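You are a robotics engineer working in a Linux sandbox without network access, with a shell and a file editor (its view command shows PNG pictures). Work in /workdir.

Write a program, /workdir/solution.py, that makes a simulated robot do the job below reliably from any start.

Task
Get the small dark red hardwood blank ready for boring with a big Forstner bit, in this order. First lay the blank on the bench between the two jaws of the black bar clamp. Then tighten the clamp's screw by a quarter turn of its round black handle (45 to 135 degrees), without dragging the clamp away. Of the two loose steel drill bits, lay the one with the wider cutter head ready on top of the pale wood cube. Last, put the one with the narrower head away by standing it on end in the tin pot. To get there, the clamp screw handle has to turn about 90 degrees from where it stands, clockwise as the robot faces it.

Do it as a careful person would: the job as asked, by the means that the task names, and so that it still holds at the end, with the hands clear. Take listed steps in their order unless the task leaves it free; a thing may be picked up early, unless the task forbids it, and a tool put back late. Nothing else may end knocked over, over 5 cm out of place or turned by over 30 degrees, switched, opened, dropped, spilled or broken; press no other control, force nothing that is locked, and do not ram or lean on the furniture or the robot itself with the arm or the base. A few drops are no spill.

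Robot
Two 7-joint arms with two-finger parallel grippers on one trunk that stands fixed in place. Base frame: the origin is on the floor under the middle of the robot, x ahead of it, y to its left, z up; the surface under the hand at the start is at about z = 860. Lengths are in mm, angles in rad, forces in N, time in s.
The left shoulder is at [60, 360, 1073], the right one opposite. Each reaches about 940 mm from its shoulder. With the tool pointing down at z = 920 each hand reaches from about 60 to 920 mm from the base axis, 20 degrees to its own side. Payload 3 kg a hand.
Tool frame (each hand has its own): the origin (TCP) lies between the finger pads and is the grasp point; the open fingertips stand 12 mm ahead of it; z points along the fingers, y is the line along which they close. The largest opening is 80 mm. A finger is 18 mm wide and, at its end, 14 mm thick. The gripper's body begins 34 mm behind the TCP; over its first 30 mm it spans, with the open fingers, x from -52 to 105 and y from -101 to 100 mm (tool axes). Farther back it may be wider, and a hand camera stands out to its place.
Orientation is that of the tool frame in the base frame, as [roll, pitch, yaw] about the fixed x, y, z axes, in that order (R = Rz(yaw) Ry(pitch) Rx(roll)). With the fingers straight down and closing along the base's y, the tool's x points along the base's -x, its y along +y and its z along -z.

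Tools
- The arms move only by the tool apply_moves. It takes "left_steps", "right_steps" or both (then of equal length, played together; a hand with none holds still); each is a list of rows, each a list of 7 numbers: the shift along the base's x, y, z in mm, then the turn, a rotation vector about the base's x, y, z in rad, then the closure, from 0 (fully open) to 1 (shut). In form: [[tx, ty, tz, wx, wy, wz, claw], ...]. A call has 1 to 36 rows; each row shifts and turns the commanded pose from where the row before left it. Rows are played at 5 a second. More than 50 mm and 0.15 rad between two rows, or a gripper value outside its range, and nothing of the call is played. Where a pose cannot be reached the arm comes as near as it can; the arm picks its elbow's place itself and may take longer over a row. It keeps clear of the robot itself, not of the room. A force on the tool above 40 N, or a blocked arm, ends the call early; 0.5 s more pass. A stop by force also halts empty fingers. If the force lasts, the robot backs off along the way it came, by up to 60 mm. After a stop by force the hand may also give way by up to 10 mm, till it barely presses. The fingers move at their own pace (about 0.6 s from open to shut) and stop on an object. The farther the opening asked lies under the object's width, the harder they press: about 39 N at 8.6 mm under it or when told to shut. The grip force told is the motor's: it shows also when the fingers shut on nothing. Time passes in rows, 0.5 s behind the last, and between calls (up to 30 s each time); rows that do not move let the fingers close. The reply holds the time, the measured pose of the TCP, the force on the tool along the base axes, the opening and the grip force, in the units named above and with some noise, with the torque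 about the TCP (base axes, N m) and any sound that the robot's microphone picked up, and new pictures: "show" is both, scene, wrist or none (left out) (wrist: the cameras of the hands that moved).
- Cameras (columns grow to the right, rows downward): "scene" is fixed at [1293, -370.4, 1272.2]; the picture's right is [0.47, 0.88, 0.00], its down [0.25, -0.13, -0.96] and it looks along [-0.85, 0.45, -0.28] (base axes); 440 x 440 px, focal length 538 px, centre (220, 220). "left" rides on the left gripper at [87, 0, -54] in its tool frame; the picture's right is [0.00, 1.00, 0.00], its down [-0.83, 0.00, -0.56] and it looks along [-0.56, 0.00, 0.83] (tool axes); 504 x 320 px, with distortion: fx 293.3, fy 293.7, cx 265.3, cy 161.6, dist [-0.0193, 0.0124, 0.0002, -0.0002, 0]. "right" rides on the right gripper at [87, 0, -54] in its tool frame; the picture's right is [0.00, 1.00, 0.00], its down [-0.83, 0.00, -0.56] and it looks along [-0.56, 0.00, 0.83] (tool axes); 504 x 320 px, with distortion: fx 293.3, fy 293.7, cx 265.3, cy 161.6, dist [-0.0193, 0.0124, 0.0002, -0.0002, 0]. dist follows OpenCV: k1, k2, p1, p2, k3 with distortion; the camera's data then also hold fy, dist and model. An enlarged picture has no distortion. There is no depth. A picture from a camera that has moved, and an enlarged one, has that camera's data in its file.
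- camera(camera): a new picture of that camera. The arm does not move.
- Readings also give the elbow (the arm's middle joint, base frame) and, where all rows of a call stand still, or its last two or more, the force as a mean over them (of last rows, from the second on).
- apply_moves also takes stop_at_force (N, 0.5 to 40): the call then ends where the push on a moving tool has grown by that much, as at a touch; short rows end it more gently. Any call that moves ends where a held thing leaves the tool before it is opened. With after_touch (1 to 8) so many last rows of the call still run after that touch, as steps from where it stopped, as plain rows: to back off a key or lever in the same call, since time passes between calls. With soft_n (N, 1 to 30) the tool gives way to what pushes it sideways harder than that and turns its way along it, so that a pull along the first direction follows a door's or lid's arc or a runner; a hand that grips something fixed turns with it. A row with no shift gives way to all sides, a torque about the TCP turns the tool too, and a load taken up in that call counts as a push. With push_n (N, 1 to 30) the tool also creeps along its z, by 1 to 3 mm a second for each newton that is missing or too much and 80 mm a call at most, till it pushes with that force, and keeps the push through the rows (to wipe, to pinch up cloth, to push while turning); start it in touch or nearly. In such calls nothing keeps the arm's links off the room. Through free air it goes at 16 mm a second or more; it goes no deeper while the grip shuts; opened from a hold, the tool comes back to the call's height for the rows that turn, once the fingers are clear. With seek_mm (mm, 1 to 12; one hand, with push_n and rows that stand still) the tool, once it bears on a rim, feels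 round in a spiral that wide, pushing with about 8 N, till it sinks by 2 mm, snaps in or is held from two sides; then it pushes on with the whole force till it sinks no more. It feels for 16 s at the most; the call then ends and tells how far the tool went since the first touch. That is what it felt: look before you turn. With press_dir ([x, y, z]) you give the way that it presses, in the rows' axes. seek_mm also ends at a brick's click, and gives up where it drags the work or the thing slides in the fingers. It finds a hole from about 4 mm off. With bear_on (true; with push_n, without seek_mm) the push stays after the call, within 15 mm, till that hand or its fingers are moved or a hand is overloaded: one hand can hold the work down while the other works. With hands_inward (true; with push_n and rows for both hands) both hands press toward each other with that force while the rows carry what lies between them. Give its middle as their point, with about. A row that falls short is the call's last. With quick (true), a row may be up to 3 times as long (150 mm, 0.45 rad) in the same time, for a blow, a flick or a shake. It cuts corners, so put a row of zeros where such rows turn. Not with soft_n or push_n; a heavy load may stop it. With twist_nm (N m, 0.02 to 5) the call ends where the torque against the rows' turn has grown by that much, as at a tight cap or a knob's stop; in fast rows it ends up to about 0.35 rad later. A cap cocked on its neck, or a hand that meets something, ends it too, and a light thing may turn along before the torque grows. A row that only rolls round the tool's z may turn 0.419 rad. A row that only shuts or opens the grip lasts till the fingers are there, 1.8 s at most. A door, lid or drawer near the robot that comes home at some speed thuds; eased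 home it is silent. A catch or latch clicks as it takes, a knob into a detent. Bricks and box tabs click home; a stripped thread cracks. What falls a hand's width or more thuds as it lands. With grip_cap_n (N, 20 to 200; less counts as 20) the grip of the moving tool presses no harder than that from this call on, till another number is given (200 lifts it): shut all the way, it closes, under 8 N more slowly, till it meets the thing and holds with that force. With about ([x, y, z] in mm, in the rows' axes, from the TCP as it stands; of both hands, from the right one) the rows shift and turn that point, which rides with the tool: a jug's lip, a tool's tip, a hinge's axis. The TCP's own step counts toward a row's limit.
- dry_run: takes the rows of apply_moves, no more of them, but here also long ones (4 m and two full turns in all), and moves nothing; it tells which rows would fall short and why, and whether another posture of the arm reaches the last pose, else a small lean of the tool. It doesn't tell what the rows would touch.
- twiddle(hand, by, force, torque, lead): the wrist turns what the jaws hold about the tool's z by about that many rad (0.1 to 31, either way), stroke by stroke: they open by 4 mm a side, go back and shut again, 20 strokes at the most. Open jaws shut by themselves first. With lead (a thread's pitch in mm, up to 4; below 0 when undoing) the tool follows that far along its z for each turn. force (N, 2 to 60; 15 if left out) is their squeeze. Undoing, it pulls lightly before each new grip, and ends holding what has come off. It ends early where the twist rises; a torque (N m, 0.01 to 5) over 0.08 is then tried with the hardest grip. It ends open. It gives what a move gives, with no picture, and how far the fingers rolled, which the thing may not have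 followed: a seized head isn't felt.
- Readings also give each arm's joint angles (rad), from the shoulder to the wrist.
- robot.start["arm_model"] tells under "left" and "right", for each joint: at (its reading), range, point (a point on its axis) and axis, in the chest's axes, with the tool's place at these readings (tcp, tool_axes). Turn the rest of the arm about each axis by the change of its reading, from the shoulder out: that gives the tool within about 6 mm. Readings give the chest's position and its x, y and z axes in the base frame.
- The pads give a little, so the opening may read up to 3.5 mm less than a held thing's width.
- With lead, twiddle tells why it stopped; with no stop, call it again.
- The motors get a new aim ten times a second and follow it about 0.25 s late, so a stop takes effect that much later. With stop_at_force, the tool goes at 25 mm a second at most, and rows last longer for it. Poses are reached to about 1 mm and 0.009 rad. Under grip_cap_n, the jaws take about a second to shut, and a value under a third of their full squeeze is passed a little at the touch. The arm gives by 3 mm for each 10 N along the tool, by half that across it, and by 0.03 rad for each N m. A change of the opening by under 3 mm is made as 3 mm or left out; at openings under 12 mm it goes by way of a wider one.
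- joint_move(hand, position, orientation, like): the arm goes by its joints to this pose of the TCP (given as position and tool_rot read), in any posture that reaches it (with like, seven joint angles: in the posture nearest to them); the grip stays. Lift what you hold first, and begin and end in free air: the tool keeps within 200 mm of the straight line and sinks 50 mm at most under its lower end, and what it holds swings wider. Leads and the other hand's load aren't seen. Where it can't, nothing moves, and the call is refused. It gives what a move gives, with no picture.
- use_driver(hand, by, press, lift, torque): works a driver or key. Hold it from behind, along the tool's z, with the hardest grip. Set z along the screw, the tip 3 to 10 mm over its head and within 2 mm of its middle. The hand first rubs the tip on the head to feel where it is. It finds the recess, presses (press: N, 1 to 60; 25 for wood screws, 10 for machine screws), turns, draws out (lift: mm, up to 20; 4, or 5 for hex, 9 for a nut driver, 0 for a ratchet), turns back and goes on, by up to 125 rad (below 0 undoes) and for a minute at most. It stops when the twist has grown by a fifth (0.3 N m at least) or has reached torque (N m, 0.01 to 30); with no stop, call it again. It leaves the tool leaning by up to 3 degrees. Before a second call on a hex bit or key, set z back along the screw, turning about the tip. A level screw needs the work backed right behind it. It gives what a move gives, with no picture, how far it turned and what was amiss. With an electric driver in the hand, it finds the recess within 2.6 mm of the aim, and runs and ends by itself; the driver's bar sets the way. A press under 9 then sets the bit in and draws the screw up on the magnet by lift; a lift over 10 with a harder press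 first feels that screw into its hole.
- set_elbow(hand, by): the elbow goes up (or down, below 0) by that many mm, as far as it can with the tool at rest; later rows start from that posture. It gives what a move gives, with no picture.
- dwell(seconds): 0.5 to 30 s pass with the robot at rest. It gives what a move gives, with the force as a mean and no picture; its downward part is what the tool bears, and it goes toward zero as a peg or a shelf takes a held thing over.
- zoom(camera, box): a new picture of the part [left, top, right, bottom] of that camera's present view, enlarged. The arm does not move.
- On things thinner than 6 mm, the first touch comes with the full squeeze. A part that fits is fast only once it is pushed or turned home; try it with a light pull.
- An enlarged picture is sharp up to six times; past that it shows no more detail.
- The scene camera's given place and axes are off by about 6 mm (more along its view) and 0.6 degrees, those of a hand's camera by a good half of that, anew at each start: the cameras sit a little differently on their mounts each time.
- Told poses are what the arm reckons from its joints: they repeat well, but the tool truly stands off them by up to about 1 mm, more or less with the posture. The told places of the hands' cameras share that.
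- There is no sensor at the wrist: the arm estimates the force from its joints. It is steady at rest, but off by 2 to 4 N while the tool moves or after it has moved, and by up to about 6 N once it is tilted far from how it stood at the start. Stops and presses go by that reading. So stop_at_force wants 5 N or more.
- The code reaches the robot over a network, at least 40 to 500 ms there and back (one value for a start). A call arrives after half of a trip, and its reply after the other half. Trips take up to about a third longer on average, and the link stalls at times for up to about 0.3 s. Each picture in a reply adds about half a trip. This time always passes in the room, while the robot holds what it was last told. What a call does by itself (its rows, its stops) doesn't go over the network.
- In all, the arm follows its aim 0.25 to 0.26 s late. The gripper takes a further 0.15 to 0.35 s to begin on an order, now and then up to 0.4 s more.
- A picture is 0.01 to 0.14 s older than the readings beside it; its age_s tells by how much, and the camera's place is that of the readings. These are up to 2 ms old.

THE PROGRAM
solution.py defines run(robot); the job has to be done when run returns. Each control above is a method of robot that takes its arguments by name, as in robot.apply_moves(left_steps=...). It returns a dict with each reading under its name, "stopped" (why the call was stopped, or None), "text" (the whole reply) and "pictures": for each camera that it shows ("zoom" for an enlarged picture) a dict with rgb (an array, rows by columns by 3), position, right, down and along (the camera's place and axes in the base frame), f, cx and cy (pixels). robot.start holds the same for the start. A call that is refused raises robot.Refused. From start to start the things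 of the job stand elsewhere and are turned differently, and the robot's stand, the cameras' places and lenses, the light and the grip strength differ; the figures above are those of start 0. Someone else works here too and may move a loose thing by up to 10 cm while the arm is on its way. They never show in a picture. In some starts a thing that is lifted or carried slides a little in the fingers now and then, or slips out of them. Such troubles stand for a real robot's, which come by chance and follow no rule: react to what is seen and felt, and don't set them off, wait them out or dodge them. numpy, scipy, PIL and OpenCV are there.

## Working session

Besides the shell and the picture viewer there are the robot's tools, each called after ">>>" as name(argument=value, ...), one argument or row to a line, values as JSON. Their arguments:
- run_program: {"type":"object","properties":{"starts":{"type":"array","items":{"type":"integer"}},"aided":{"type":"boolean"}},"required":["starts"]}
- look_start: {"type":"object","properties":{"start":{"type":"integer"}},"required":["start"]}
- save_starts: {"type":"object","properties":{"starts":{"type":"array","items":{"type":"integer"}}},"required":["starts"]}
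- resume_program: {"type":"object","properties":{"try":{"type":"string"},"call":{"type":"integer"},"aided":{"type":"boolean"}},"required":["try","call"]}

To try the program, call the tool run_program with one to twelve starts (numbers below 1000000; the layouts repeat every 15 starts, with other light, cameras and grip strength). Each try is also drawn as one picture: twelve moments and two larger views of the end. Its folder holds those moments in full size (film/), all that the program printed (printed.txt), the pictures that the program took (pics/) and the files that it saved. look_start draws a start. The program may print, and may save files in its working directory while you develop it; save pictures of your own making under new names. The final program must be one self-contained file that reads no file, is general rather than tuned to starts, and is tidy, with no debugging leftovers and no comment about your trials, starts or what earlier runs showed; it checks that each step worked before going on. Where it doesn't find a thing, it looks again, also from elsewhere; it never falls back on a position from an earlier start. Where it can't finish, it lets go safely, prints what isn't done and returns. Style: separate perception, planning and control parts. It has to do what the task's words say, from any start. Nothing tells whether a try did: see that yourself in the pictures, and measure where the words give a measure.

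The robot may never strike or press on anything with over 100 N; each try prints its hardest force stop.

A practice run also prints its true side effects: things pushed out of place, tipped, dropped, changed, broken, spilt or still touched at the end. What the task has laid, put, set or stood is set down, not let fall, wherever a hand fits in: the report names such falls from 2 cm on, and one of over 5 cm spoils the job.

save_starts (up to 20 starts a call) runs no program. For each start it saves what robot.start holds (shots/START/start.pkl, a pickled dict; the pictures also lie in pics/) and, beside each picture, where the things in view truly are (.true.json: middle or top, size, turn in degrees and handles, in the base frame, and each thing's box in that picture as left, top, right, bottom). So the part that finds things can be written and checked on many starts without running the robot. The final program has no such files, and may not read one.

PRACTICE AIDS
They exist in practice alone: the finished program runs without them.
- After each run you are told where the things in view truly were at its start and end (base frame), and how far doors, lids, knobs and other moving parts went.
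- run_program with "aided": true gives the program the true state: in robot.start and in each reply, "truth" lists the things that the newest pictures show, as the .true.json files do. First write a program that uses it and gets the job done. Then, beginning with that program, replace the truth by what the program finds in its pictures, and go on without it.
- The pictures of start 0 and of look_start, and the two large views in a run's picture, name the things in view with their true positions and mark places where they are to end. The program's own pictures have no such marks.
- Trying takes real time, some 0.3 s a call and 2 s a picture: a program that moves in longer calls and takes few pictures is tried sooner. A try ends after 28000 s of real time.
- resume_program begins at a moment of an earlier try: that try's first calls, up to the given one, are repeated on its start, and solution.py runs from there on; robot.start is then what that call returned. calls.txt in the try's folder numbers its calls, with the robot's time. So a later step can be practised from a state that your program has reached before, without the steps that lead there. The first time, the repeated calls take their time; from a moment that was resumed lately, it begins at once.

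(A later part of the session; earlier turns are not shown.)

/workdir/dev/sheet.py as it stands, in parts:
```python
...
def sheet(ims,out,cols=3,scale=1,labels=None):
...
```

```bash
cd /workdir; ls -la . src dev runs; cat src/a_geometry.py
```

```text
.:
total 60
drwxr-xr-x  8 agent agent  4096 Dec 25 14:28 .
drwxr-xr-x 22 root  root   4096 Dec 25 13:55 ..
drwxr-xr-x  2 agent agent  4096 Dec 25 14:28 dev
drwxr-xr-x  2 agent agent  4096 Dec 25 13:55 pics
drwxr-xr-x 12 agent agent  4096 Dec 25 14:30 runs
drwxr-xr-x 17 agent agent  4096 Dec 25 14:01 shots
-rw-r--r--  1 agent agent 26424 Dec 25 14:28 solution.py
drwxr-xr-x  2 agent agent  4096 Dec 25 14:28 src
drwxr-xr-x  3 agent agent  4096 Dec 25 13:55 start0

dev:
total 19512
drwxr-xr-x 2 agent agent    4096 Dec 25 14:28 .
drwxr-xr-x 8 agent agent    4096 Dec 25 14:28 ..
-rw-r--r-- 1 agent agent    2109 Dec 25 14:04 base.py
-rw-r--r-- 1 agent agent    7153 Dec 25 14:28 collect.py
-rw-r--r-- 1 agent agent    1154 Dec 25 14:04 e1.py
-rw-r--r-- 1 agent agent    1836 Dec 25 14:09 e2.py
-rw-r--r-- 1 agent agent    2515 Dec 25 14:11 e3.py
-rw-r--r-- 1 agent agent    1944 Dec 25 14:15 e4.py
-rw-r--r-- 1 agent agent    1048 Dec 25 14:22 e5.py
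-rw-r--r-- 1 agent agent 3393440 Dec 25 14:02 m0.png
-rw-r--r-- 1 agent agent 3481834 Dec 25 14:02 m1.png
-rw-r--r-- 1 agent agent    1848 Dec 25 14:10 m1.py
-rw-r--r-- 1 agent agent 1716359 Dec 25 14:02 m2.png
-rw-r--r-- 1 agent agent     500 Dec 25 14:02 mont.py
-rw-r--r-- 1 agent agent     504 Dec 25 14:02 mont2.py
-rw-r--r-- 1 agent agent    1084 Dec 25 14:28 plantest.py
-rw-r--r-- 1 agent agent 1943697 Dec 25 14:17 s.png
-rw-r--r-- 1 agent agent 2180519 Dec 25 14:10 s2.png
-rw-r--r-- 1 agent agent     781 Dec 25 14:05 sheet.py
-rw-r--r-- 1 agent agent     705 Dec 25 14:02 sum.py
-rw-r--r-- 1 agent agent 3747376 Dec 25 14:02 w0.png
-rw-r--r-- 1 agent agent 3434554 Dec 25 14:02 w1.png

runs:
total 48
drwxr-xr-x 12 agent agent 4096 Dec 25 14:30 .
drwxr-xr-x  8 agent agent 4096 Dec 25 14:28 ..
drwxr-xr-x  3 agent agent 4096 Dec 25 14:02 002_start1
drwxr-xr-x  4 agent agent 4096 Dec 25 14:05 003_start0
drwxr-xr-x  4 agent agent 4096 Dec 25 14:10 004_start0
drwxr-xr-x  4 agent agent 4096 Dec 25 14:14 005_start0
drwxr-xr-x  4 agent agent 4096 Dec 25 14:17 006_start0
drwxr-xr-x  4 agent agent 4096 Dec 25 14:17 006_start2
drwxr-xr-x  4 agent agent 4096 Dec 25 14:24 007_start0
drwxr-xr-x  4 agent agent 4096 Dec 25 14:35 008_start11
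drwxr-xr-x  4 agent agent 4096 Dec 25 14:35 008_start4
drwxr-xr-x  4 agent agent 4096 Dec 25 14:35 008_start7

src:
total 32
drwxr-xr-x 2 agent agent  4096 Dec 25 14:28 .
drwxr-xr-x 8 agent agent  4096 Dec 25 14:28 ..
-rw-r--r-- 1 agent agent  6746 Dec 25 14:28 a_geometry.py
-rw-r--r-- 1 agent agent 12525 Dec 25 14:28 c_planning.py
"""Get the hardwood blank, the bar clamp and the two Forstner bits ready for boring.

The parts of this file: geometry (shapes of the hand and the things), perception (pictures
to poses), planning (poses to grasps and routes) and control (moving, checking, retrying).
Lengths are in mm and angles in rad; a pose is a 4 x 4 matrix in the base frame.
"""
import itertools
import re
from collections import namedtuple
from functools import lru_cache

import cv2
import numpy as np
from scipy import ndimage
from scipy.optimize import least_squares, minimize
from scipy.spatial import ConvexHull
from scipy.spatial.transform import Rotation

# ======================================================================================
# Geometry
# ======================================================================================

DEG = np.pi / 180
UP = np.array([0.0, 0.0, 1.0])
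FINGERS_DOWN = np.diag([-1.0, 1.0, -1.0, 1.0])
inv = np.linalg.inv
norm = np.linalg.norm


def turn(vector):
    return Rotation.from_rotvec(vector).as_matrix()


def pose_of(position, rotation):
    pose = np.eye(4)
    pose[:3, :3], pose[:3, 3] = rotation, position
    return pose


def frame(position=(0, 0, 0), yaw=0.0, pitch=0.0, roll=0.0):
    """A pose that is turned about z, then about its own x, then about its own y."""
    return pose_of(position, Rotation.from_euler("ZXY", [yaw, roll, pitch]).as_matrix())


def tool_frame(position=(0, 0, 0), yaw=0.0, pitch=0.0, roll=0.0):
    """A tool pose, fingers down. The camera looks toward `yaw`; `pitch` lifts the camera."""
    return frame(position, yaw, pitch, roll) @ FINGERS_DOWN


def shifted(pose, shift):
    return pose_of(pose[:3, 3] + shift, pose[:3, :3])


def place_points(pose, points):
    return np.asarray(points, float) @ pose[:3, :3].T + pose[:3, 3]


def yaw_of(pose):
    return np.arctan2(pose[1, 0], pose[0, 0])


def wrapped(angle, period=2 * np.pi):
    return (angle + period / 2) % period - period / 2


def step_between(start, end):
    """The shift and the rotation vector that lead from one pose to another."""
    return end[:3, 3] - start[:3, 3], Rotation.from_matrix(end[:3, :3] @ start[:3, :3].T).as_rotvec()


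# A solid is convex and given by its corners; a shape is a list of solids.

def taper(z0, section0, z1, section1):
    """The solid between two rectangles (x0, x1, y0, y1) at two heights."""
    return np.array([(x, y, z) for z, s in ((z0, section0), (z1, section1))
                     for x in s[:2] for y in s[2:]], float)


def box(x0, x1, y0, y1, z0, z1):
    return taper(z0, (x0, x1, y0, y1), z1, (x0, x1, y0, y1))


def prism(outline, z0, z1):
    return np.array([(x, y, z) for z in (z0, z1) for x, y in outline], float)


def circle(radius, count):
    angles = np.arange(count) * 2 * np.pi / count
    return radius * np.column_stack([np.cos(angles), np.sin(angles)])


def rod(x0, x1, radius0, radius1, height=0.0):
    """A cylinder or cone along x."""
    return np.array([(x, y, z + height) for x, radius in ((x0, radius0), (x1, radius1))
                     for y, z in circle(radius, 16)])


BLANK, CLAMP, CUBE, POT = "blank", "clamp", "cube", "pot"
WIDE_BIT, NARROW_BIT = "wide bit", "narrow bit"

BLANK_SIZE = (56.0, 22.0, 21.0)
CUBE_SIDE, CUBE_HEIGHT = 76.5, 65.5
POT_RADIUS, POT_HEIGHT = 36.0, 100.0
SCREW_HEIGHT, HANDLE_RADIUS = 14.0, 13.2
HANDLE_GRIP_X, HANDLE_STUDS_X = -184.0, (-160.0, -147.5, -135.0)

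# A bit's frame lies in the middle of its axis, with x from the head to the shank's end.
Bit = namedtuple("Bit", "radius front back")
BITS = {WIDE_BIT: Bit(17.5, -43.5, -29.5), NARROW_BIT: Bit(10.0, -43.5, -34.5)}
SHANK_RADIUS, SHANK_END, NECK_LENGTH = 5.0, 45.5, 8.0


def bit_shape(bit):
    neck_end = bit.back + NECK_LENGTH
    return [rod(bit.front, bit.back, bit.radius, bit.radius),
            rod(bit.back, neck_end, 7.5, SHANK_RADIUS),
            rod(neck_end, SHANK_END, SHANK_RADIUS, SHANK_RADIUS)]


# The clamp's frame lies on the bench midway between the jaws, with x along the screw.
CLAMP_BLACK = [rod(-203, -124, HANDLE_RADIUS, 12.2, SCREW_HEIGHT),      # handle
               rod(-94, -71, 10, 10, SCREW_HEIGHT),                     # nut
               prism([(-92, 5), (-73, 5), (-72, 44), (-98, 44)], 5, 25),  # sliding jaw
               box(-103, -69, 44, 88, 2, 30),
               box(-186, 15, 56, 75, 13, 19),                           # bar
               box(56, 88, 43, 88, 2, 30),                              # fixed jaw
               prism([(57, -18), (67, -18), (86, 43), (57, 43)], 3, 25)]
CLAMP_BRIGHT = [rod(-124, -58, 4.5, 4.5, SCREW_HEIGHT),                 # screw
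                rod(-58, -51, 11, 11, SCREW_HEIGHT),                    # pad
                box(-115, -110, 30, 78, 4, 28),                         # release tab
                box(15, 56, 56, 75, 13, 19),                            # label
                box(50, 68, -24, 13, 0, 27)]                            # cap of the fixed jaw

# The other frames lie in the middle of the underside.
SHAPES = {
    BLANK: [box(-BLANK_SIZE[0] / 2, BLANK_SIZE[0] / 2, -BLANK_SIZE[1] / 2, BLANK_SIZE[1] / 2,
                0, BLANK_SIZE[2])],
    CLAMP: CLAMP_BLACK + CLAMP_BRIGHT,
    CUBE: [box(-CUBE_SIDE / 2, CUBE_SIDE / 2, -CUBE_SIDE / 2, CUBE_SIDE / 2, 0, CUBE_HEIGHT)],
    POT: [prism(circle(POT_RADIUS, 24), 0, POT_HEIGHT)],
    WIDE_BIT: bit_shape(BITS[WIDE_BIT]),
    NARROW_BIT: bit_shape(BITS[NARROW_BIT]),
}


def resting(kind, x, y, yaw, level):
    """The pose of a thing that rests on a surface at the height `level`."""
    if kind not in BITS:
        return frame((x, y, level), yaw)
    bit = BITS[kind]
    slope = (bit.radius - SHANK_RADIUS) / (SHANK_END - bit.back)
    return frame((x, y, level + SHANK_RADIUS + slope * SHANK_END), yaw, pitch=np.arctan(slope))


FULL_OPENING = 80.0
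FINGERTIP = 12.0
CAMERA_IN_TOOL = pose_of((87, 0, -54), np.column_stack(
    [(0, 1, 0), (-np.cos(34.25 * DEG), 0, -np.sin(34.25 * DEG)), (-np.sin(34.25 * DEG), 0, np.cos(34.25 * DEG))]))
HAND_BODY = [taper(-34, (-18, 18, -98, 98), -46, (-22, 22, -102, 102)),
             taper(-46, (-22, 22, -102, 102), -112, (-31, 31, -98, 98)),
             box(-175, -112, -75, 75, -75, 75)[:, ::-1],                # wrist
             box(-53, -29, -17, 17, -85, -43),
             taper(-47, (86, 97, -22, 22), -70, (73, 111, -22, 22)),    # camera and its bracket
             taper(-70, (70, 111, -22, 22), -100, (25, 85, -22, 22))]


def finger_shape(opening):
    y = opening / 2
    finger = [box(-9, 9, y, y + 14, -6, FINGERTIP),
              taper(-6, (-9, 9, y + 7, y + 16), -24, (-11, 11, y + 15, y + 25)),
              box(-11, 11, y + 10, y + 25, -34, -23)]
    return finger + [solid * (1, -1, 1) for solid in finger]
```

```bash
cd /workdir; cat src/c_planning.py
```

```text
# ======================================================================================
# Planning
# ======================================================================================

HANDS = ("left", "right")
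SIDE = {"left": 1, "right": -1}
SHOULDER = {hand: np.array([60.0, 360.0 * SIDE[hand], 1073.0]) for hand in HANDS}
ARM_LENGTH = 719.0              # from the shoulder to the wrist, stretched
ROLL_MIDDLE, ROLL_RANGE = -0.785, 2.86      # of the last joint
CRUISE = POT_HEIGHT + 14        # above this nothing loose stands on the bench
CLUTTER = 17.0                  # the height of pens and such, which only the fingers go below
LEAST_GAP, TIP_GAP = 3.0, 2.0   # kept from the things, and by the fingertips from the bench
LET_GO = 9.0                    # how much wider than a thing the fingers open to release it
STROKE = 11.5 * DEG             # the hand rolls by this much to either side on the handle

Grasp = namedtuple("Grasp", "pose width opening cost")      # pose: in the thing's frame
Plan = namedtuple("Plan", "cost hand grasp place")


def surface_points(solids, spacing=10.0):
    """Points all over the faces of six-sided solids."""
    clouds = []
    for solid in solids:
        corners = solid.reshape(2, 2, 2, 3)
        lengths = [norm(np.diff(corners, axis=axis), axis=-1).max() for axis in range(3)]
        ramps = [np.linspace(0, 1, int(np.ceil(length / spacing)) + 1) for length in lengths]
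        cloud = np.einsum("ai,bj,ck,ijkd->abcd", *[np.column_stack([1 - t, t]) for t in ramps], corners)
        on_face = np.ones(cloud.shape[:3], bool)
        on_face[1:-1, 1:-1, 1:-1] = False
        clouds.append(cloud[on_face])
    return np.vstack(clouds)


BODY_POINTS = surface_points(HAND_BODY, 12.0)
FACES = {kind: [np.unique(ConvexHull(solid).equations.round(4), axis=0) for solid in shape]
         for kind, shape in SHAPES.items()}
HEIGHT = {kind: np.vstack(shape)[:, 2].max() for kind, shape in SHAPES.items()}


@lru_cache(maxsize=None)
def finger_points(opening):
    return surface_points(finger_shape(opening), 5.0)


def lowest(pose, points):
    return (points @ pose[2, :3]).min() + pose[2, 3]


def wrist_of(hand, pose):
    """Roughly where the arm's wrist is with the tool at this pose."""
    flange = pose[:3, 3] - 207 * pose[:3, 2]
    inward = SHOULDER[hand] - flange
    inward -= pose[:3, 2] * (inward @ pose[:3, 2])
    return flange + 88 * inward / norm(inward)


def swing_and_yaw(hand, pose):
    """Split the tool's turn into its lean and a yaw, counted the way the last joint goes."""
    axis = np.cross(-UP, pose[:3, 2])
    swing = axis * np.arccos(np.clip(-pose[2, 2], -1, 1)) / max(norm(axis), 1e-9)
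    yaw = yaw_of(turn(-swing) @ pose[:3, :3] @ FINGERS_DOWN[:3, :3])
    outward = pose[:3, 3] - SHOULDER[hand]
    middle = np.arctan2(outward[1], outward[0]) + SIDE[hand] * ROLL_MIDDLE
    roll = wrapped(yaw - middle)
    return swing, middle + roll, roll


def strain(hand, pose):
    """A cost for being near the arm's limits; infinite where the pose is out of reach."""
    spare_reach = ARM_LENGTH - norm(wrist_of(hand, pose) - SHOULDER[hand])
    spare_roll = ROLL_RANGE - abs(swing_and_yaw(hand, pose)[2])
    if spare_reach < -4 or spare_roll < 0:
        return np.inf
    return max(0, 40 - spare_reach) / 20 + 4 * max(0, 0.5 - spare_roll) - spare_reach / 2000


def crowding(gap):
    return np.inf if gap < LEAST_GAP else max(0, 16 - gap) / 3


class Layout:
    """What is known of the bench: its height, the things' poses and the fixed machinery."""

    def __init__(self, bench):
        self.bench = bench
        self.things = {}
        self.machinery = np.zeros((0, 2))

    def gap(self, points, skip=()):
        """How far these points stay from all things that are not skipped."""
        least = 40.0
        for kind, pose in self.things.items():
            near = points[points[:, 2] < pose[2, 3] + HEIGHT[kind] + 40]
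            if kind not in skip and len(near):
                local = place_points(inv(pose), near)
                least = min(least, *[(local @ f[:, :3].T + f[:, 3]).max(axis=1).min() for f in FACES[kind]])
        for spot in self.machinery:
            least = min(least, norm(points[:, :2] - spot, axis=1).min() - MACHINE_MARGIN)
        return least

    def hand_gap(self, tool, opening, skip=(), between=None):
        """The room around the hand at this pose; `between` is the thing in its fingers."""
        fingers = place_points(tool, finger_points(opening))
        body = place_points(tool, BODY_POINTS)
        if fingers[:, 2].min() < self.bench + TIP_GAP - 0.01 or body[:, 2].min() < self.bench + CLUTTER:
            return 0.0
        return min(self.gap(body, skip), self.gap(fingers, (*skip, between)))

    def hover(self, tool, load=()):
        """This pose, raised until the hand and the points it carries clear everything loose."""
        points = np.vstack([BODY_POINTS, finger_points(FULL_OPENING / 2), *load])
        return shifted(tool, UP * max(0, self.bench + CRUISE - lowest(tool, points)))

    def route(self, hand, start, end, load=()):
        """Poses that lead up from `start`, across above the things, and to `end`."""
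        first, last = self.hover(start, load), self.hover(end, load)
        (swing0, yaw0, _), (swing1, yaw1, _) = swing_and_yaw(hand, first), swing_and_yaw(hand, last)
        count = 1 + int((abs(yaw1 - yaw0) + norm(swing1 - swing0)) / 0.4)
        across = [self.hover(pose_of(first[:3, 3] + t * (last - first)[:3, 3],
                                     turn(swing0 + t * (swing1 - swing0))
                                     @ tool_frame(yaw=yaw0 + t * (yaw1 - yaw0))[:3, :3]), load)
                  for t in np.arange(1, count) / count]
        return [first, *across, last, end]

    def wrist_gap(self, hand, tool, skip=()):
        ball = 62 * np.vstack([np.eye(3), -np.eye(3), box(-1, 1, -1, 1, -1, 1) / 3 ** 0.5])
        return self.gap(wrist_of(hand, tool) + ball, skip)


def aimed(tool, point, distance, aside=0.0):
    """The tool turned as given and put where its camera has `point` ahead at `distance`."""
    seen = place_points(tool @ CAMERA_IN_TOOL, (aside, 0, distance))
    return shifted(tool, point - seen)


def load_of(kind, hold):
    """The corners of a held thing in the tool's frame; `hold` is its pose there."""
    return [place_points(hold, solid) for solid in SHAPES[kind]]


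def blank_grasps():
    """Across the blank's width, or else end to end."""
    length, width, _ = BLANK_SIZE
    ways = [(yaw, along, width, opening, abs(along) / 10 + (44 - opening) / 12)
            for yaw in (0, np.pi) for along in (0, -12, 12) for opening in (44, 34)]
    ways += [(yaw, 0, length, 74, 3.0) for yaw in (np.pi / 2, -np.pi / 2)]
    for (yaw, along, size, opening, cost), pitch in itertools.product(ways, (0, 15, -12, 30)):
        tool = tool_frame((along, 0, 0), yaw, pitch * DEG)
        tool = shifted(tool, UP * (3.5 - lowest(tool, finger_points(opening))))
        yield Grasp(tool, size, opening, cost + abs(pitch) / 20)


def bit_grasps(kind):
    """On the shank, best near the head where the weight is, or else on the head."""
    bit = BITS[kind]
    level = frame(pitch=-np.arcsin(-resting(kind, 0, 0, 0, 0)[2, 0]))
    spots = [(bit.back + along, 2 * SHANK_RADIUS, 30, (along - 18) / 12) for along in (18, 28, 38)]
    spots.append(((bit.front + bit.back) / 2, 2 * bit.radius, 2 * bit.radius + 18, 2.0))
    for (along, width, opening, cost), yaw, pitch, roll, depth in itertools.product(
            spots, (0, np.pi), (0, 15, 30), (0, 12, -12, 24, -24), (3.5, 6, 8.5)):
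        tool = level @ tool_frame((0, 0, 0), yaw, pitch * DEG, roll * DEG)
        yield Grasp(shifted(tool, (along, 0, 0) - depth * tool[:3, 2]), width, opening,
                    cost + pitch / 20 + abs(roll) / 15 + depth / 4)


def upending_grasps():
    """On the narrow bit's head, leaning so far back that the hand can stand the bit up."""
    bit = BITS[NARROW_BIT]
    head = np.array([(bit.front + bit.back) / 2, 0, 0])
    for pitch, roll in itertools.product((34, 28, 40, 22), (0, 5, -5)):
        tool = tool_frame((0, 0, 0), np.pi, pitch * DEG, roll * DEG)
        for depth in np.arange(6, 10, 0.25):
            held_at = (0.5, 0, depth)
            grasp = shifted(tool, head - tool[:3, :3] @ held_at)
            if lowest(resting(NARROW_BIT, 0, 0, 0, 0) @ grasp, finger_points(36)) >= TIP_GAP:
                yield Grasp(grasp, 2 * bit.radius, 36, abs(pitch - 34) / 10 + abs(roll) / 4)
                break


def clamp_places(layout, hold):
    """Tool poses, with their costs, that lay the held blank between the jaws."""
    for quarter, aside in itertools.product(range(4), (0, -8)):
        yield (layout.things[CLAMP] @ frame((0, aside, 0), quarter * np.pi / 2) @ inv(hold),
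               2.0 * (quarter % 2) + abs(aside) / 8)


def cube_places(layout, hold):
    """Tool poses that lay the held wide bit along a diagonal of the cube's top."""
    for quarter in range(4):
        yaw = (quarter + 0.5) * np.pi / 2
        bit = resting(WIDE_BIT, 4 * np.cos(yaw), 4 * np.sin(yaw), yaw, CUBE_HEIGHT)
        yield layout.things[CUBE] @ bit @ inv(hold), 0.0


def pot_places(layout, hold):
    """Tool poses with the held narrow bit upright and the fingertips in the pot's mouth."""
    for yaw in np.arange(0, 2 * np.pi, 7.5 * DEG):
        tool = frame(yaw=yaw, pitch=np.pi / 2) @ inv(hold)
        lean = np.arccos(-tool[2, 2])
        over_rim = 9 * np.sin(lean) - 11.5 * np.cos(lean) + 2
        yield pose_of(layout.things[POT][:3, 3] + UP * (POT_HEIGHT + over_rim), tool[:3, :3]), 0.0


def place_options(layout, hand, places, width, skip):
    """The workable ones of these (tool pose, cost) pairs, best first."""
    options = []
    for place, cost in places:
        cost += strain(hand, place) + strain(hand, layout.hover(place)) / 2
        if np.isfinite(cost):
            gap = min(layout.hand_gap(place, width + LET_GO, skip), layout.wrist_gap(hand, place, skip))
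            options.append((cost + crowding(gap), place))
    return sorted((option for option in options if np.isfinite(option[0])), key=lambda option: option[0])


def transfer_plans(layout, kind, grasps, places, skip=()):
    """Ways to pick a thing up and to put it at one of `places(layout, hold)`, best first."""
    picks = []
    for grasp in grasps:
        tool = layout.things[kind] @ grasp.pose
        cost = grasp.cost + crowding(layout.hand_gap(tool, grasp.opening, between=kind))
        if np.isfinite(cost):
            picks += [(cost + strain(hand, tool) + crowding(layout.wrist_gap(hand, tool)), hand, grasp)
                      for hand in HANDS]
    plans = []
    for hand in HANDS:
        own = sorted((pick for pick in picks if pick[1] == hand and np.isfinite(pick[0])), key=lambda pick: pick[0])
        for cost, _, grasp in own[:10]:
            options = place_options(layout, hand, places(layout, inv(grasp.pose)), grasp.width, (kind, *skip))
            plans += [Plan(cost + extra, hand, grasp, place) for extra, place in options[:9:4]]
    return sorted(plans, key=lambda plan: plan.cost)


def handle_pose(clamp, yaw, pitch, roll):
    """The tool astride the clamp's handle, rolled about the screw's axis."""
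    tool = clamp @ frame((HANDLE_GRIP_X, 0, SCREW_HEIGHT), roll=roll) @ tool_frame(yaw=yaw, pitch=pitch)
    return shifted(tool, -8 * tool[:3, 2])


def handle_plans(layout):
    """(hand, yaw, pitch) for working the handle, best first."""
    plans = []
    for hand, yaw, pitch in itertools.product(HANDS, (0, np.pi), (0, 12 * DEG)):
        ends = [handle_pose(layout.things[CLAMP], yaw, pitch, roll) for roll in (-STROKE, STROKE)]
        cost = yaw / 3 + 5 * pitch + sum(
            strain(hand, tool) + crowding(layout.hand_gap(tool, 36, between=CLAMP)) for tool in ends)
        plans.append((cost, hand, yaw, pitch))
    return [plan[1:] for plan in sorted(plans) if np.isfinite(plan[0])]


def park_pose(hand):
    return tool_frame((340, 390 * SIDE[hand], 1200))


def lookouts(hand, bench):
    """Tool poses from which a hand's camera sees the work area, each turned differently."""
    y, side = {"left": 110, "right": -40}[hand], SIDE[hand]
    return [aimed(tool_frame(yaw=0, pitch=15 * DEG), np.array([560, y, bench]), 440),
            aimed(tool_frame(yaw=-side * np.pi / 2, pitch=12 * DEG), np.array([650, y - 40 * side, bench]), 330),
            aimed(tool_frame(yaw=np.pi - side * 0.2, pitch=34 * DEG), np.array([810, y, bench]), 430)]
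```

```bash
cd /workdir; cat dev/collect.py; cat dev/sheet.py
```

```text
MACHINE_MARGIN=60
import pickle
NAMES={BLANK:'red hardwood blank',CLAMP:'clamp jaws',CUBE:'marked block top',POT:'tin pot',WIDE_BIT:'35 mm Forstner bit',NARROW_BIT:'20 mm Forstner bit'}
class C:
    def __init__(s,robot):
        s.r=robot; s.st=robot.start; s.open={'left':80,'right':80}; s.L=Layout(860.); s.shots=[]; s.held=None; s.T={}; s.bityaw={WIDE_BIT:-30*DEG,NARROW_BIT:-12.3*DEG}
        s.truth(robot.start)
    def truth(s,r):
        for t in r.get('truth',[]): s.T[t['name']]=t
        for k,n in NAMES.items():
            if n in s.T and k!=s.held:
                t=s.T[n]; c=t.get('centre',t.get('top')); y=t['yaw']*DEG
                if k==CLAMP: y+=np.pi
                if k in BITS: y=s.bityaw[k]
                P=resting(k,c[0],c[1],y,925.5 if k==WIDE_BIT and c[2]>920 else 860.)
                if k==CLAMP: P=P@frame((0,-2,0))
                s.L.things[k]=P
    def pose(s,h): return pose_of(s.st[h+'_position'],Rotation.from_euler('xyz',s.st[h+'_tool_rot']).as_matrix())
    def rows(s,h,poses,step=40,tn=.13,claw=None):
        rows=[]; cur=s.pose(h); claw=1-s.open[h]/80
        for P in poses:
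            d,w=step_between(cur,P)
            if norm(d)<.3 and norm(w)<.002: continue
            n=int(max(1,np.ceil(norm(d)/step),np.ceil(norm(w)/tn)))
            rows+=[[*map(float,d/n),*map(float,w/n),claw]]*n; cur=P
        return rows
    def follow(s,h,poses,step=40,**k):
        rows=s.rows(h,poses,step)
        for i in range(0,len(rows),36):
            s.st=s.r.apply_moves(**{h+'_steps':rows[i:i+36]},**k)
            if s.st['stopped']: print('STOP',round(s.st['time']),s.st['stopped'][:150],np.round(step_between(poses[-1],s.pose(h))[0],1),s.st[h+'_width']); return s.st['stopped']
        d,w=step_between(poses[-1],s.pose(h))
        if norm(d)>3 or norm(w)>.03: print('OFF',h,d.round(1),w.round(2))
    def travel(s,h,P,load=()): return s.follow(h,s.L.route(h,s.pose(h),P,load))
    def grip(s,h,w):
        s.open[h]=w; s.st=s.r.apply_moves(**{h+'_steps':[[0,0,0,0,0,0,1-w/80]]*2}); return s.st[h+'_width']
    def use(s,h):
        o='left' if h=='right' else 'right'
        if norm(step_between(s.pose(o),park_pose(o))[0])>20: s.travel(o,park_pose(o))
    def ok(s,h,poses):
        rows=s.rows(h,poses,1000,3); t=s.r.dry_run(**{h+'_steps':rows})['text']
        if 'every row' not in t: print('  dry',t[:260])
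        return 'every row' in t
    def shot(s,h,tag,point=None,half=80):
        if point is None: r=s.r.camera(camera=h)
        else:
            c=place_points(inv(s.pose(h)@CAMERA_IN_TOOL),point); p=s.r.start['pictures'][h]
            u,v,w=p['cx']+p['f']*c[0]/c[2],p['cy']+p['f']*c[1]/c[2],min(half*p['f']/c[2],159)
            u=np.clip(u,w*1.575,504-w*1.575); v=np.clip(v,w,320-w)
            r=s.r.zoom(camera=h,box=[float(x) for x in (u-w*1.575,v-w,u+w*1.575,v+w)])
        s.truth(r)
        s.shots.append(dict(tag=tag,hand=h,pic=list(r['pictures'].values())[0],truth=dict(s.T),seen=[t['name'] for t in r['truth']],tool=s.pose(h),width=s.st[h+'_width'],held=s.held,hold=getattr(s,'hold',None),things=dict(s.L.things)))
    def transfer(s,kind,grasps,places,target,skip=()):
        for k in range(3):
            was=s.L.things[kind].copy()
            for p in transfer_plans(s.L,kind,grasps(),places,skip)[:10]:
                h=p.hand; s.use(h); pick=s.L.things[kind]@p.grasp.pose; hold=inv(p.grasp.pose); load=load_of(kind,hold)
                if s.ok(h,s.L.route(h,s.pose(h),pick)+s.L.route(h,pick,p.place,load)): break
            else: print('NO PLAN',kind); return
            print(kind,h,'cost %.1f'%p.cost,'gaps %.0f %.0f'%(s.L.hand_gap(pick,p.grasp.opening,between=kind),s.L.hand_gap(p.place,p.grasp.width+9,(kind,*skip))),p.grasp.pose[:3,3].round(),p.grasp.pose[:3,2].round(2),p.grasp.width)
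            s.open[h]=p.grasp.opening; s.travel(h,s.L.hover(pick)); s.shot(h,'pick '+kind)
            if norm(s.L.things[kind][:2,3]-was[:2,3])<8: break
            print('MOVED',kind,was[:2,3],s.T[NAMES[kind]])
        s.shot(h,'pickz '+kind,s.L.things[kind][:3,3],55)
        s.follow(h,[pick],10,stop_at_force=10); print('  width',s.grip(h,0)); s.held=kind; s.hold=hold
        tp=s.L.things[target].copy(); top=tp[:3,3]+UP*{CLAMP:0,CUBE:CUBE_HEIGHT,POT:POT_HEIGHT}[target]
        if target==POT:
            yaw=np.arctan2(p.place[1,2],p.place[0,2])
            for pitch in (-5,-15,-25,-35):
                look=s.L.hover(aimed(tool_frame(yaw=yaw,pitch=pitch*DEG),top,220,65),load)
                if strain(h,look)<1: break
        else: look=s.L.hover(aimed(p.place,top,230 if target==CLAMP else 200),load)
        s.travel(h,look,load); s.shot(h,'place '+target)
        if target!=CLAMP: s.shot(h,'placez '+target,top,65)
        t=s.T[NAMES[kind]]; print('  in hand',place_points(inv(s.pose(h)@hold),t['centre']).round(1),t['tilt'],s.st[h+'_width'])
        place=p.place
        if norm(s.L.things[target][:2,3]-tp[:2,3])>3:
            print('MOVED',target,tp[:2,3],s.T[NAMES[target]]); place=place_options(s.L,h,places(s.L,hold),p.grasp.width,(kind,*skip))[0][1]
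        s.travel(h,s.L.hover(place,load),load)
        if target==POT:
            s.follow(h,[shifted(place,UP*60)],10,stop_at_force=8); s.shot(h,'half pot')
            s.follow(h,[place],5,stop_at_force=8)
        else:
            s.follow(h,[shifted(place,-UP*8)],5,stop_at_force=8)
        s.grip(h,p.grasp.width+LET_GO); s.held=None
        if kind in BITS: s.bityaw[kind]=yaw_of(place@hold)
        s.follow(h,[shifted(s.pose(h),UP*30)],10)
        s.open[h]=80
        if target==POT:
            o=top-SHOULDER[h]; look=s.L.hover(aimed(tool_frame(yaw=np.arctan2(o[1],o[0])+np.pi+SIDE[h]*.3,pitch=40*DEG),top,200))
        s.travel(h,look); s.shot(h,'check '+kind); s.shot(h,'checkz '+kind,top,60)
        t=s.T[NAMES[kind]]; print('  end',t['centre'],t['tilt'],'target',top.round())
    def handle(s):
        h,yaw,pitch=handle_plans(s.L)[0]; s.use(h); print('handle',h,yaw,pitch); s.open[h]=36
        P=lambda r: handle_pose(s.L.things[CLAMP],yaw,pitch,r)
        for k in range(5):
            c=place_points(s.L.things[CLAMP],(-147,0,14))
            s.travel(h,s.L.hover(aimed(P(0),c,215)))
            if k==0: s.shot(h,'handle')
            s.shot(h,'studs',c,50); print('  now',s.T['clamp screw handle']['now'],s.T['clamp jaws']['top'],s.T['clamp jaws']['yaw'])
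            if k==4: break
            s.travel(h,s.L.hover(P(-STROKE))); s.follow(h,[P(-STROKE)],10,stop_at_force=10); s.grip(h,0)
            s.follow(h,[P(r) for r in np.linspace(-STROKE,STROKE,6)[1:]]); s.grip(h,36)
def run(robot):
    c=C(robot)
    try:
        for h in ('right','left'):
            c.use(h)
            for i,P in enumerate(lookouts(h,860)):
                c.travel(h,P); c.shot(h,'survey%d'%i)
        c.transfer(BLANK,blank_grasps,clamp_places,CLAMP)
        c.handle()
        c.transfer(WIDE_BIT,lambda:bit_grasps(WIDE_BIT),cube_places,CUBE)
        c.transfer(NARROW_BIT,upending_grasps,pot_places,POT,(POT,))
    finally:
        pickle.dump(dict(shots=c.shots,start={k:v for k,v in robot.start.items() if k!='pictures'}),open('shots.pkl','wb'))
        print('\n'*3+' '*1500)
import sys,cv2,glob,numpy as np
def sheet(ims,out,cols=3,scale=1,labels=None):
    ims=[cv2.resize(i,None,fx=scale,fy=scale,interpolation=cv2.INTER_CUBIC if scale>1 else cv2.INTER_AREA) for i in ims]
    H=max(i.shape[0] for i in ims);W=max(i.shape[1] for i in ims)
    rows=-(-len(ims)//cols); S=np.zeros((rows*H,cols*W,3),np.uint8)
    for k,i in enumerate(ims):
        if i.ndim==2: i=np.dstack([i]*3)
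        y,x=k//cols*H,k%cols*W; S[y:y+i.shape[0],x:x+i.shape[1]]=i
        cv2.putText(S,str(labels[k] if labels else k),(x+4,y+16),0,.55,(0,255,255),2)
    cv2.imwrite(out,S)
if __name__=='__main__':
    out,cols,scale=sys.argv[1],int(sys.argv[2]),float(sys.argv[3]); fs=sys.argv[4:]
    sheet([cv2.imread(f) for f in fs],out,cols,scale,[f.split('/')[-1][:-4] for f in fs])
```

```bash
cd /workdir; cat > dev/view.py <<'E'
import sys,pickle,cv2,numpy as np
sys.path.insert(0,'dev')
from sheet import sheet
d=pickle.load(open(sys.argv[1]+'/shots.pkl','rb'))['shots']
pat=sys.argv[4:] 
sel=[s for s in d if not pat or any(s['tag'].startswith(p) for p in pat)]
print([(i,s['tag']) for i,s in enumerate(d)])
sheet([np.ascontiguousarray(s['pic']['rgb'][:,:,::-1]) for s in sel],'dev/s.png',int(sys.argv[2]),float(sys.argv[3]),[s['hand'][0]+' '+s['tag'] for s in sel])
E
python3 dev/view.py runs/008_start4 4 1 survey pick place half check handle studs; cat runs/008_start4/printed.txt | head -40
```

```text
[(0, 'survey0'), (1, 'survey1'), (2, 'survey2'), (3, 'survey0'), (4, 'survey1'), (5, 'survey2'), (6, 'pick blank'), (7, 'pickz blank'), (8, 'place clamp'), (9, 'check blank'), (10, 'checkz blank'), (11, 'handle'), (12, 'studs'), (13, 'studs'), (14, 'studs'), (15, 'studs'), (16, 'studs'), (17, 'pick wide bit'), (18, 'pickz wide bit'), (19, 'place cube'), (20, 'placez cube'), (21, 'check wide bit'), (22, 'checkz wide bit'), (23, 'pick narrow bit'), (24, 'pickz narrow bit'), (25, 'place pot'), (26, 'placez pot'), (27, 'half pot'), (28, 'check narrow bit'), (29, 'checkz narrow bit')]
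blank left cost -0.2 gaps 22 17 [ 0.  0. 16.] [ 0.  0. -1.] 22.0
  width 21.8
  in hand [ 0.  -0.2 10.9] 1 21.8
STOP 58 stopped in row 25 (left hand): the force on the tool changed by as much as was asked; the commanded pose now lies on the row's line, as far along as t [ 1.  -0.2  8. ] 21.8
  end [636.0, 83.0, 870.0] 0 target [635.  84. 860.]
handle left 0 0
  now 0.0 [635.0, 86.0, 859.0] 180.0
  now 23.8 [634.0, 86.0, 859.0] 180.0
  now 46.1 [635.0, 88.0, 859.0] -180.0
  now 69.7 [635.0, 89.0, 859.0] -180.0
  now 93.4 [636.0, 92.0, 859.0] -179.0
wide bit right cost 6.8 gaps 20 11 [-42.   0.   7.] [ 0.64 -0.   -0.77] 35.0
  width 33.3
  in hand [ 0.7 -0.7 -0.5] 99 33.3
STOP 139 stopped in row 12 (right hand): the force on the tool changed by as much as was asked; the commanded pose now lies on the row's line, as far along as  [-0.2 -0.9  8.7] 33.3
  end [519.0, -156.0, 937.0] 99 target [ 515. -156.  926.]
narrow bit left cost 1.1 gaps 16 40 [-42.   0.   6.] [ 0.37 -0.   -0.93] 20.0
  width 18.5
  in hand [ 0.7  0.5 -2.6] 141 18.5
STOP 179 stopped in row 7 (left hand): the arm was blocked; the commanded pose is now the measured one [-0.4 -0.6 33.1] 18.5
  end [921.0, 236.0, 907.0] 156 target [927. 235. 960.]



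                                                                                                                                                                                                                                                                                                                                                                                                                                                                                                                                                                                                                                                                                                                                                                                                                                                                                                                                                                                                                                                                                                                                                                                                                                                                                                                                                                                                                                                                                                                                                            
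```

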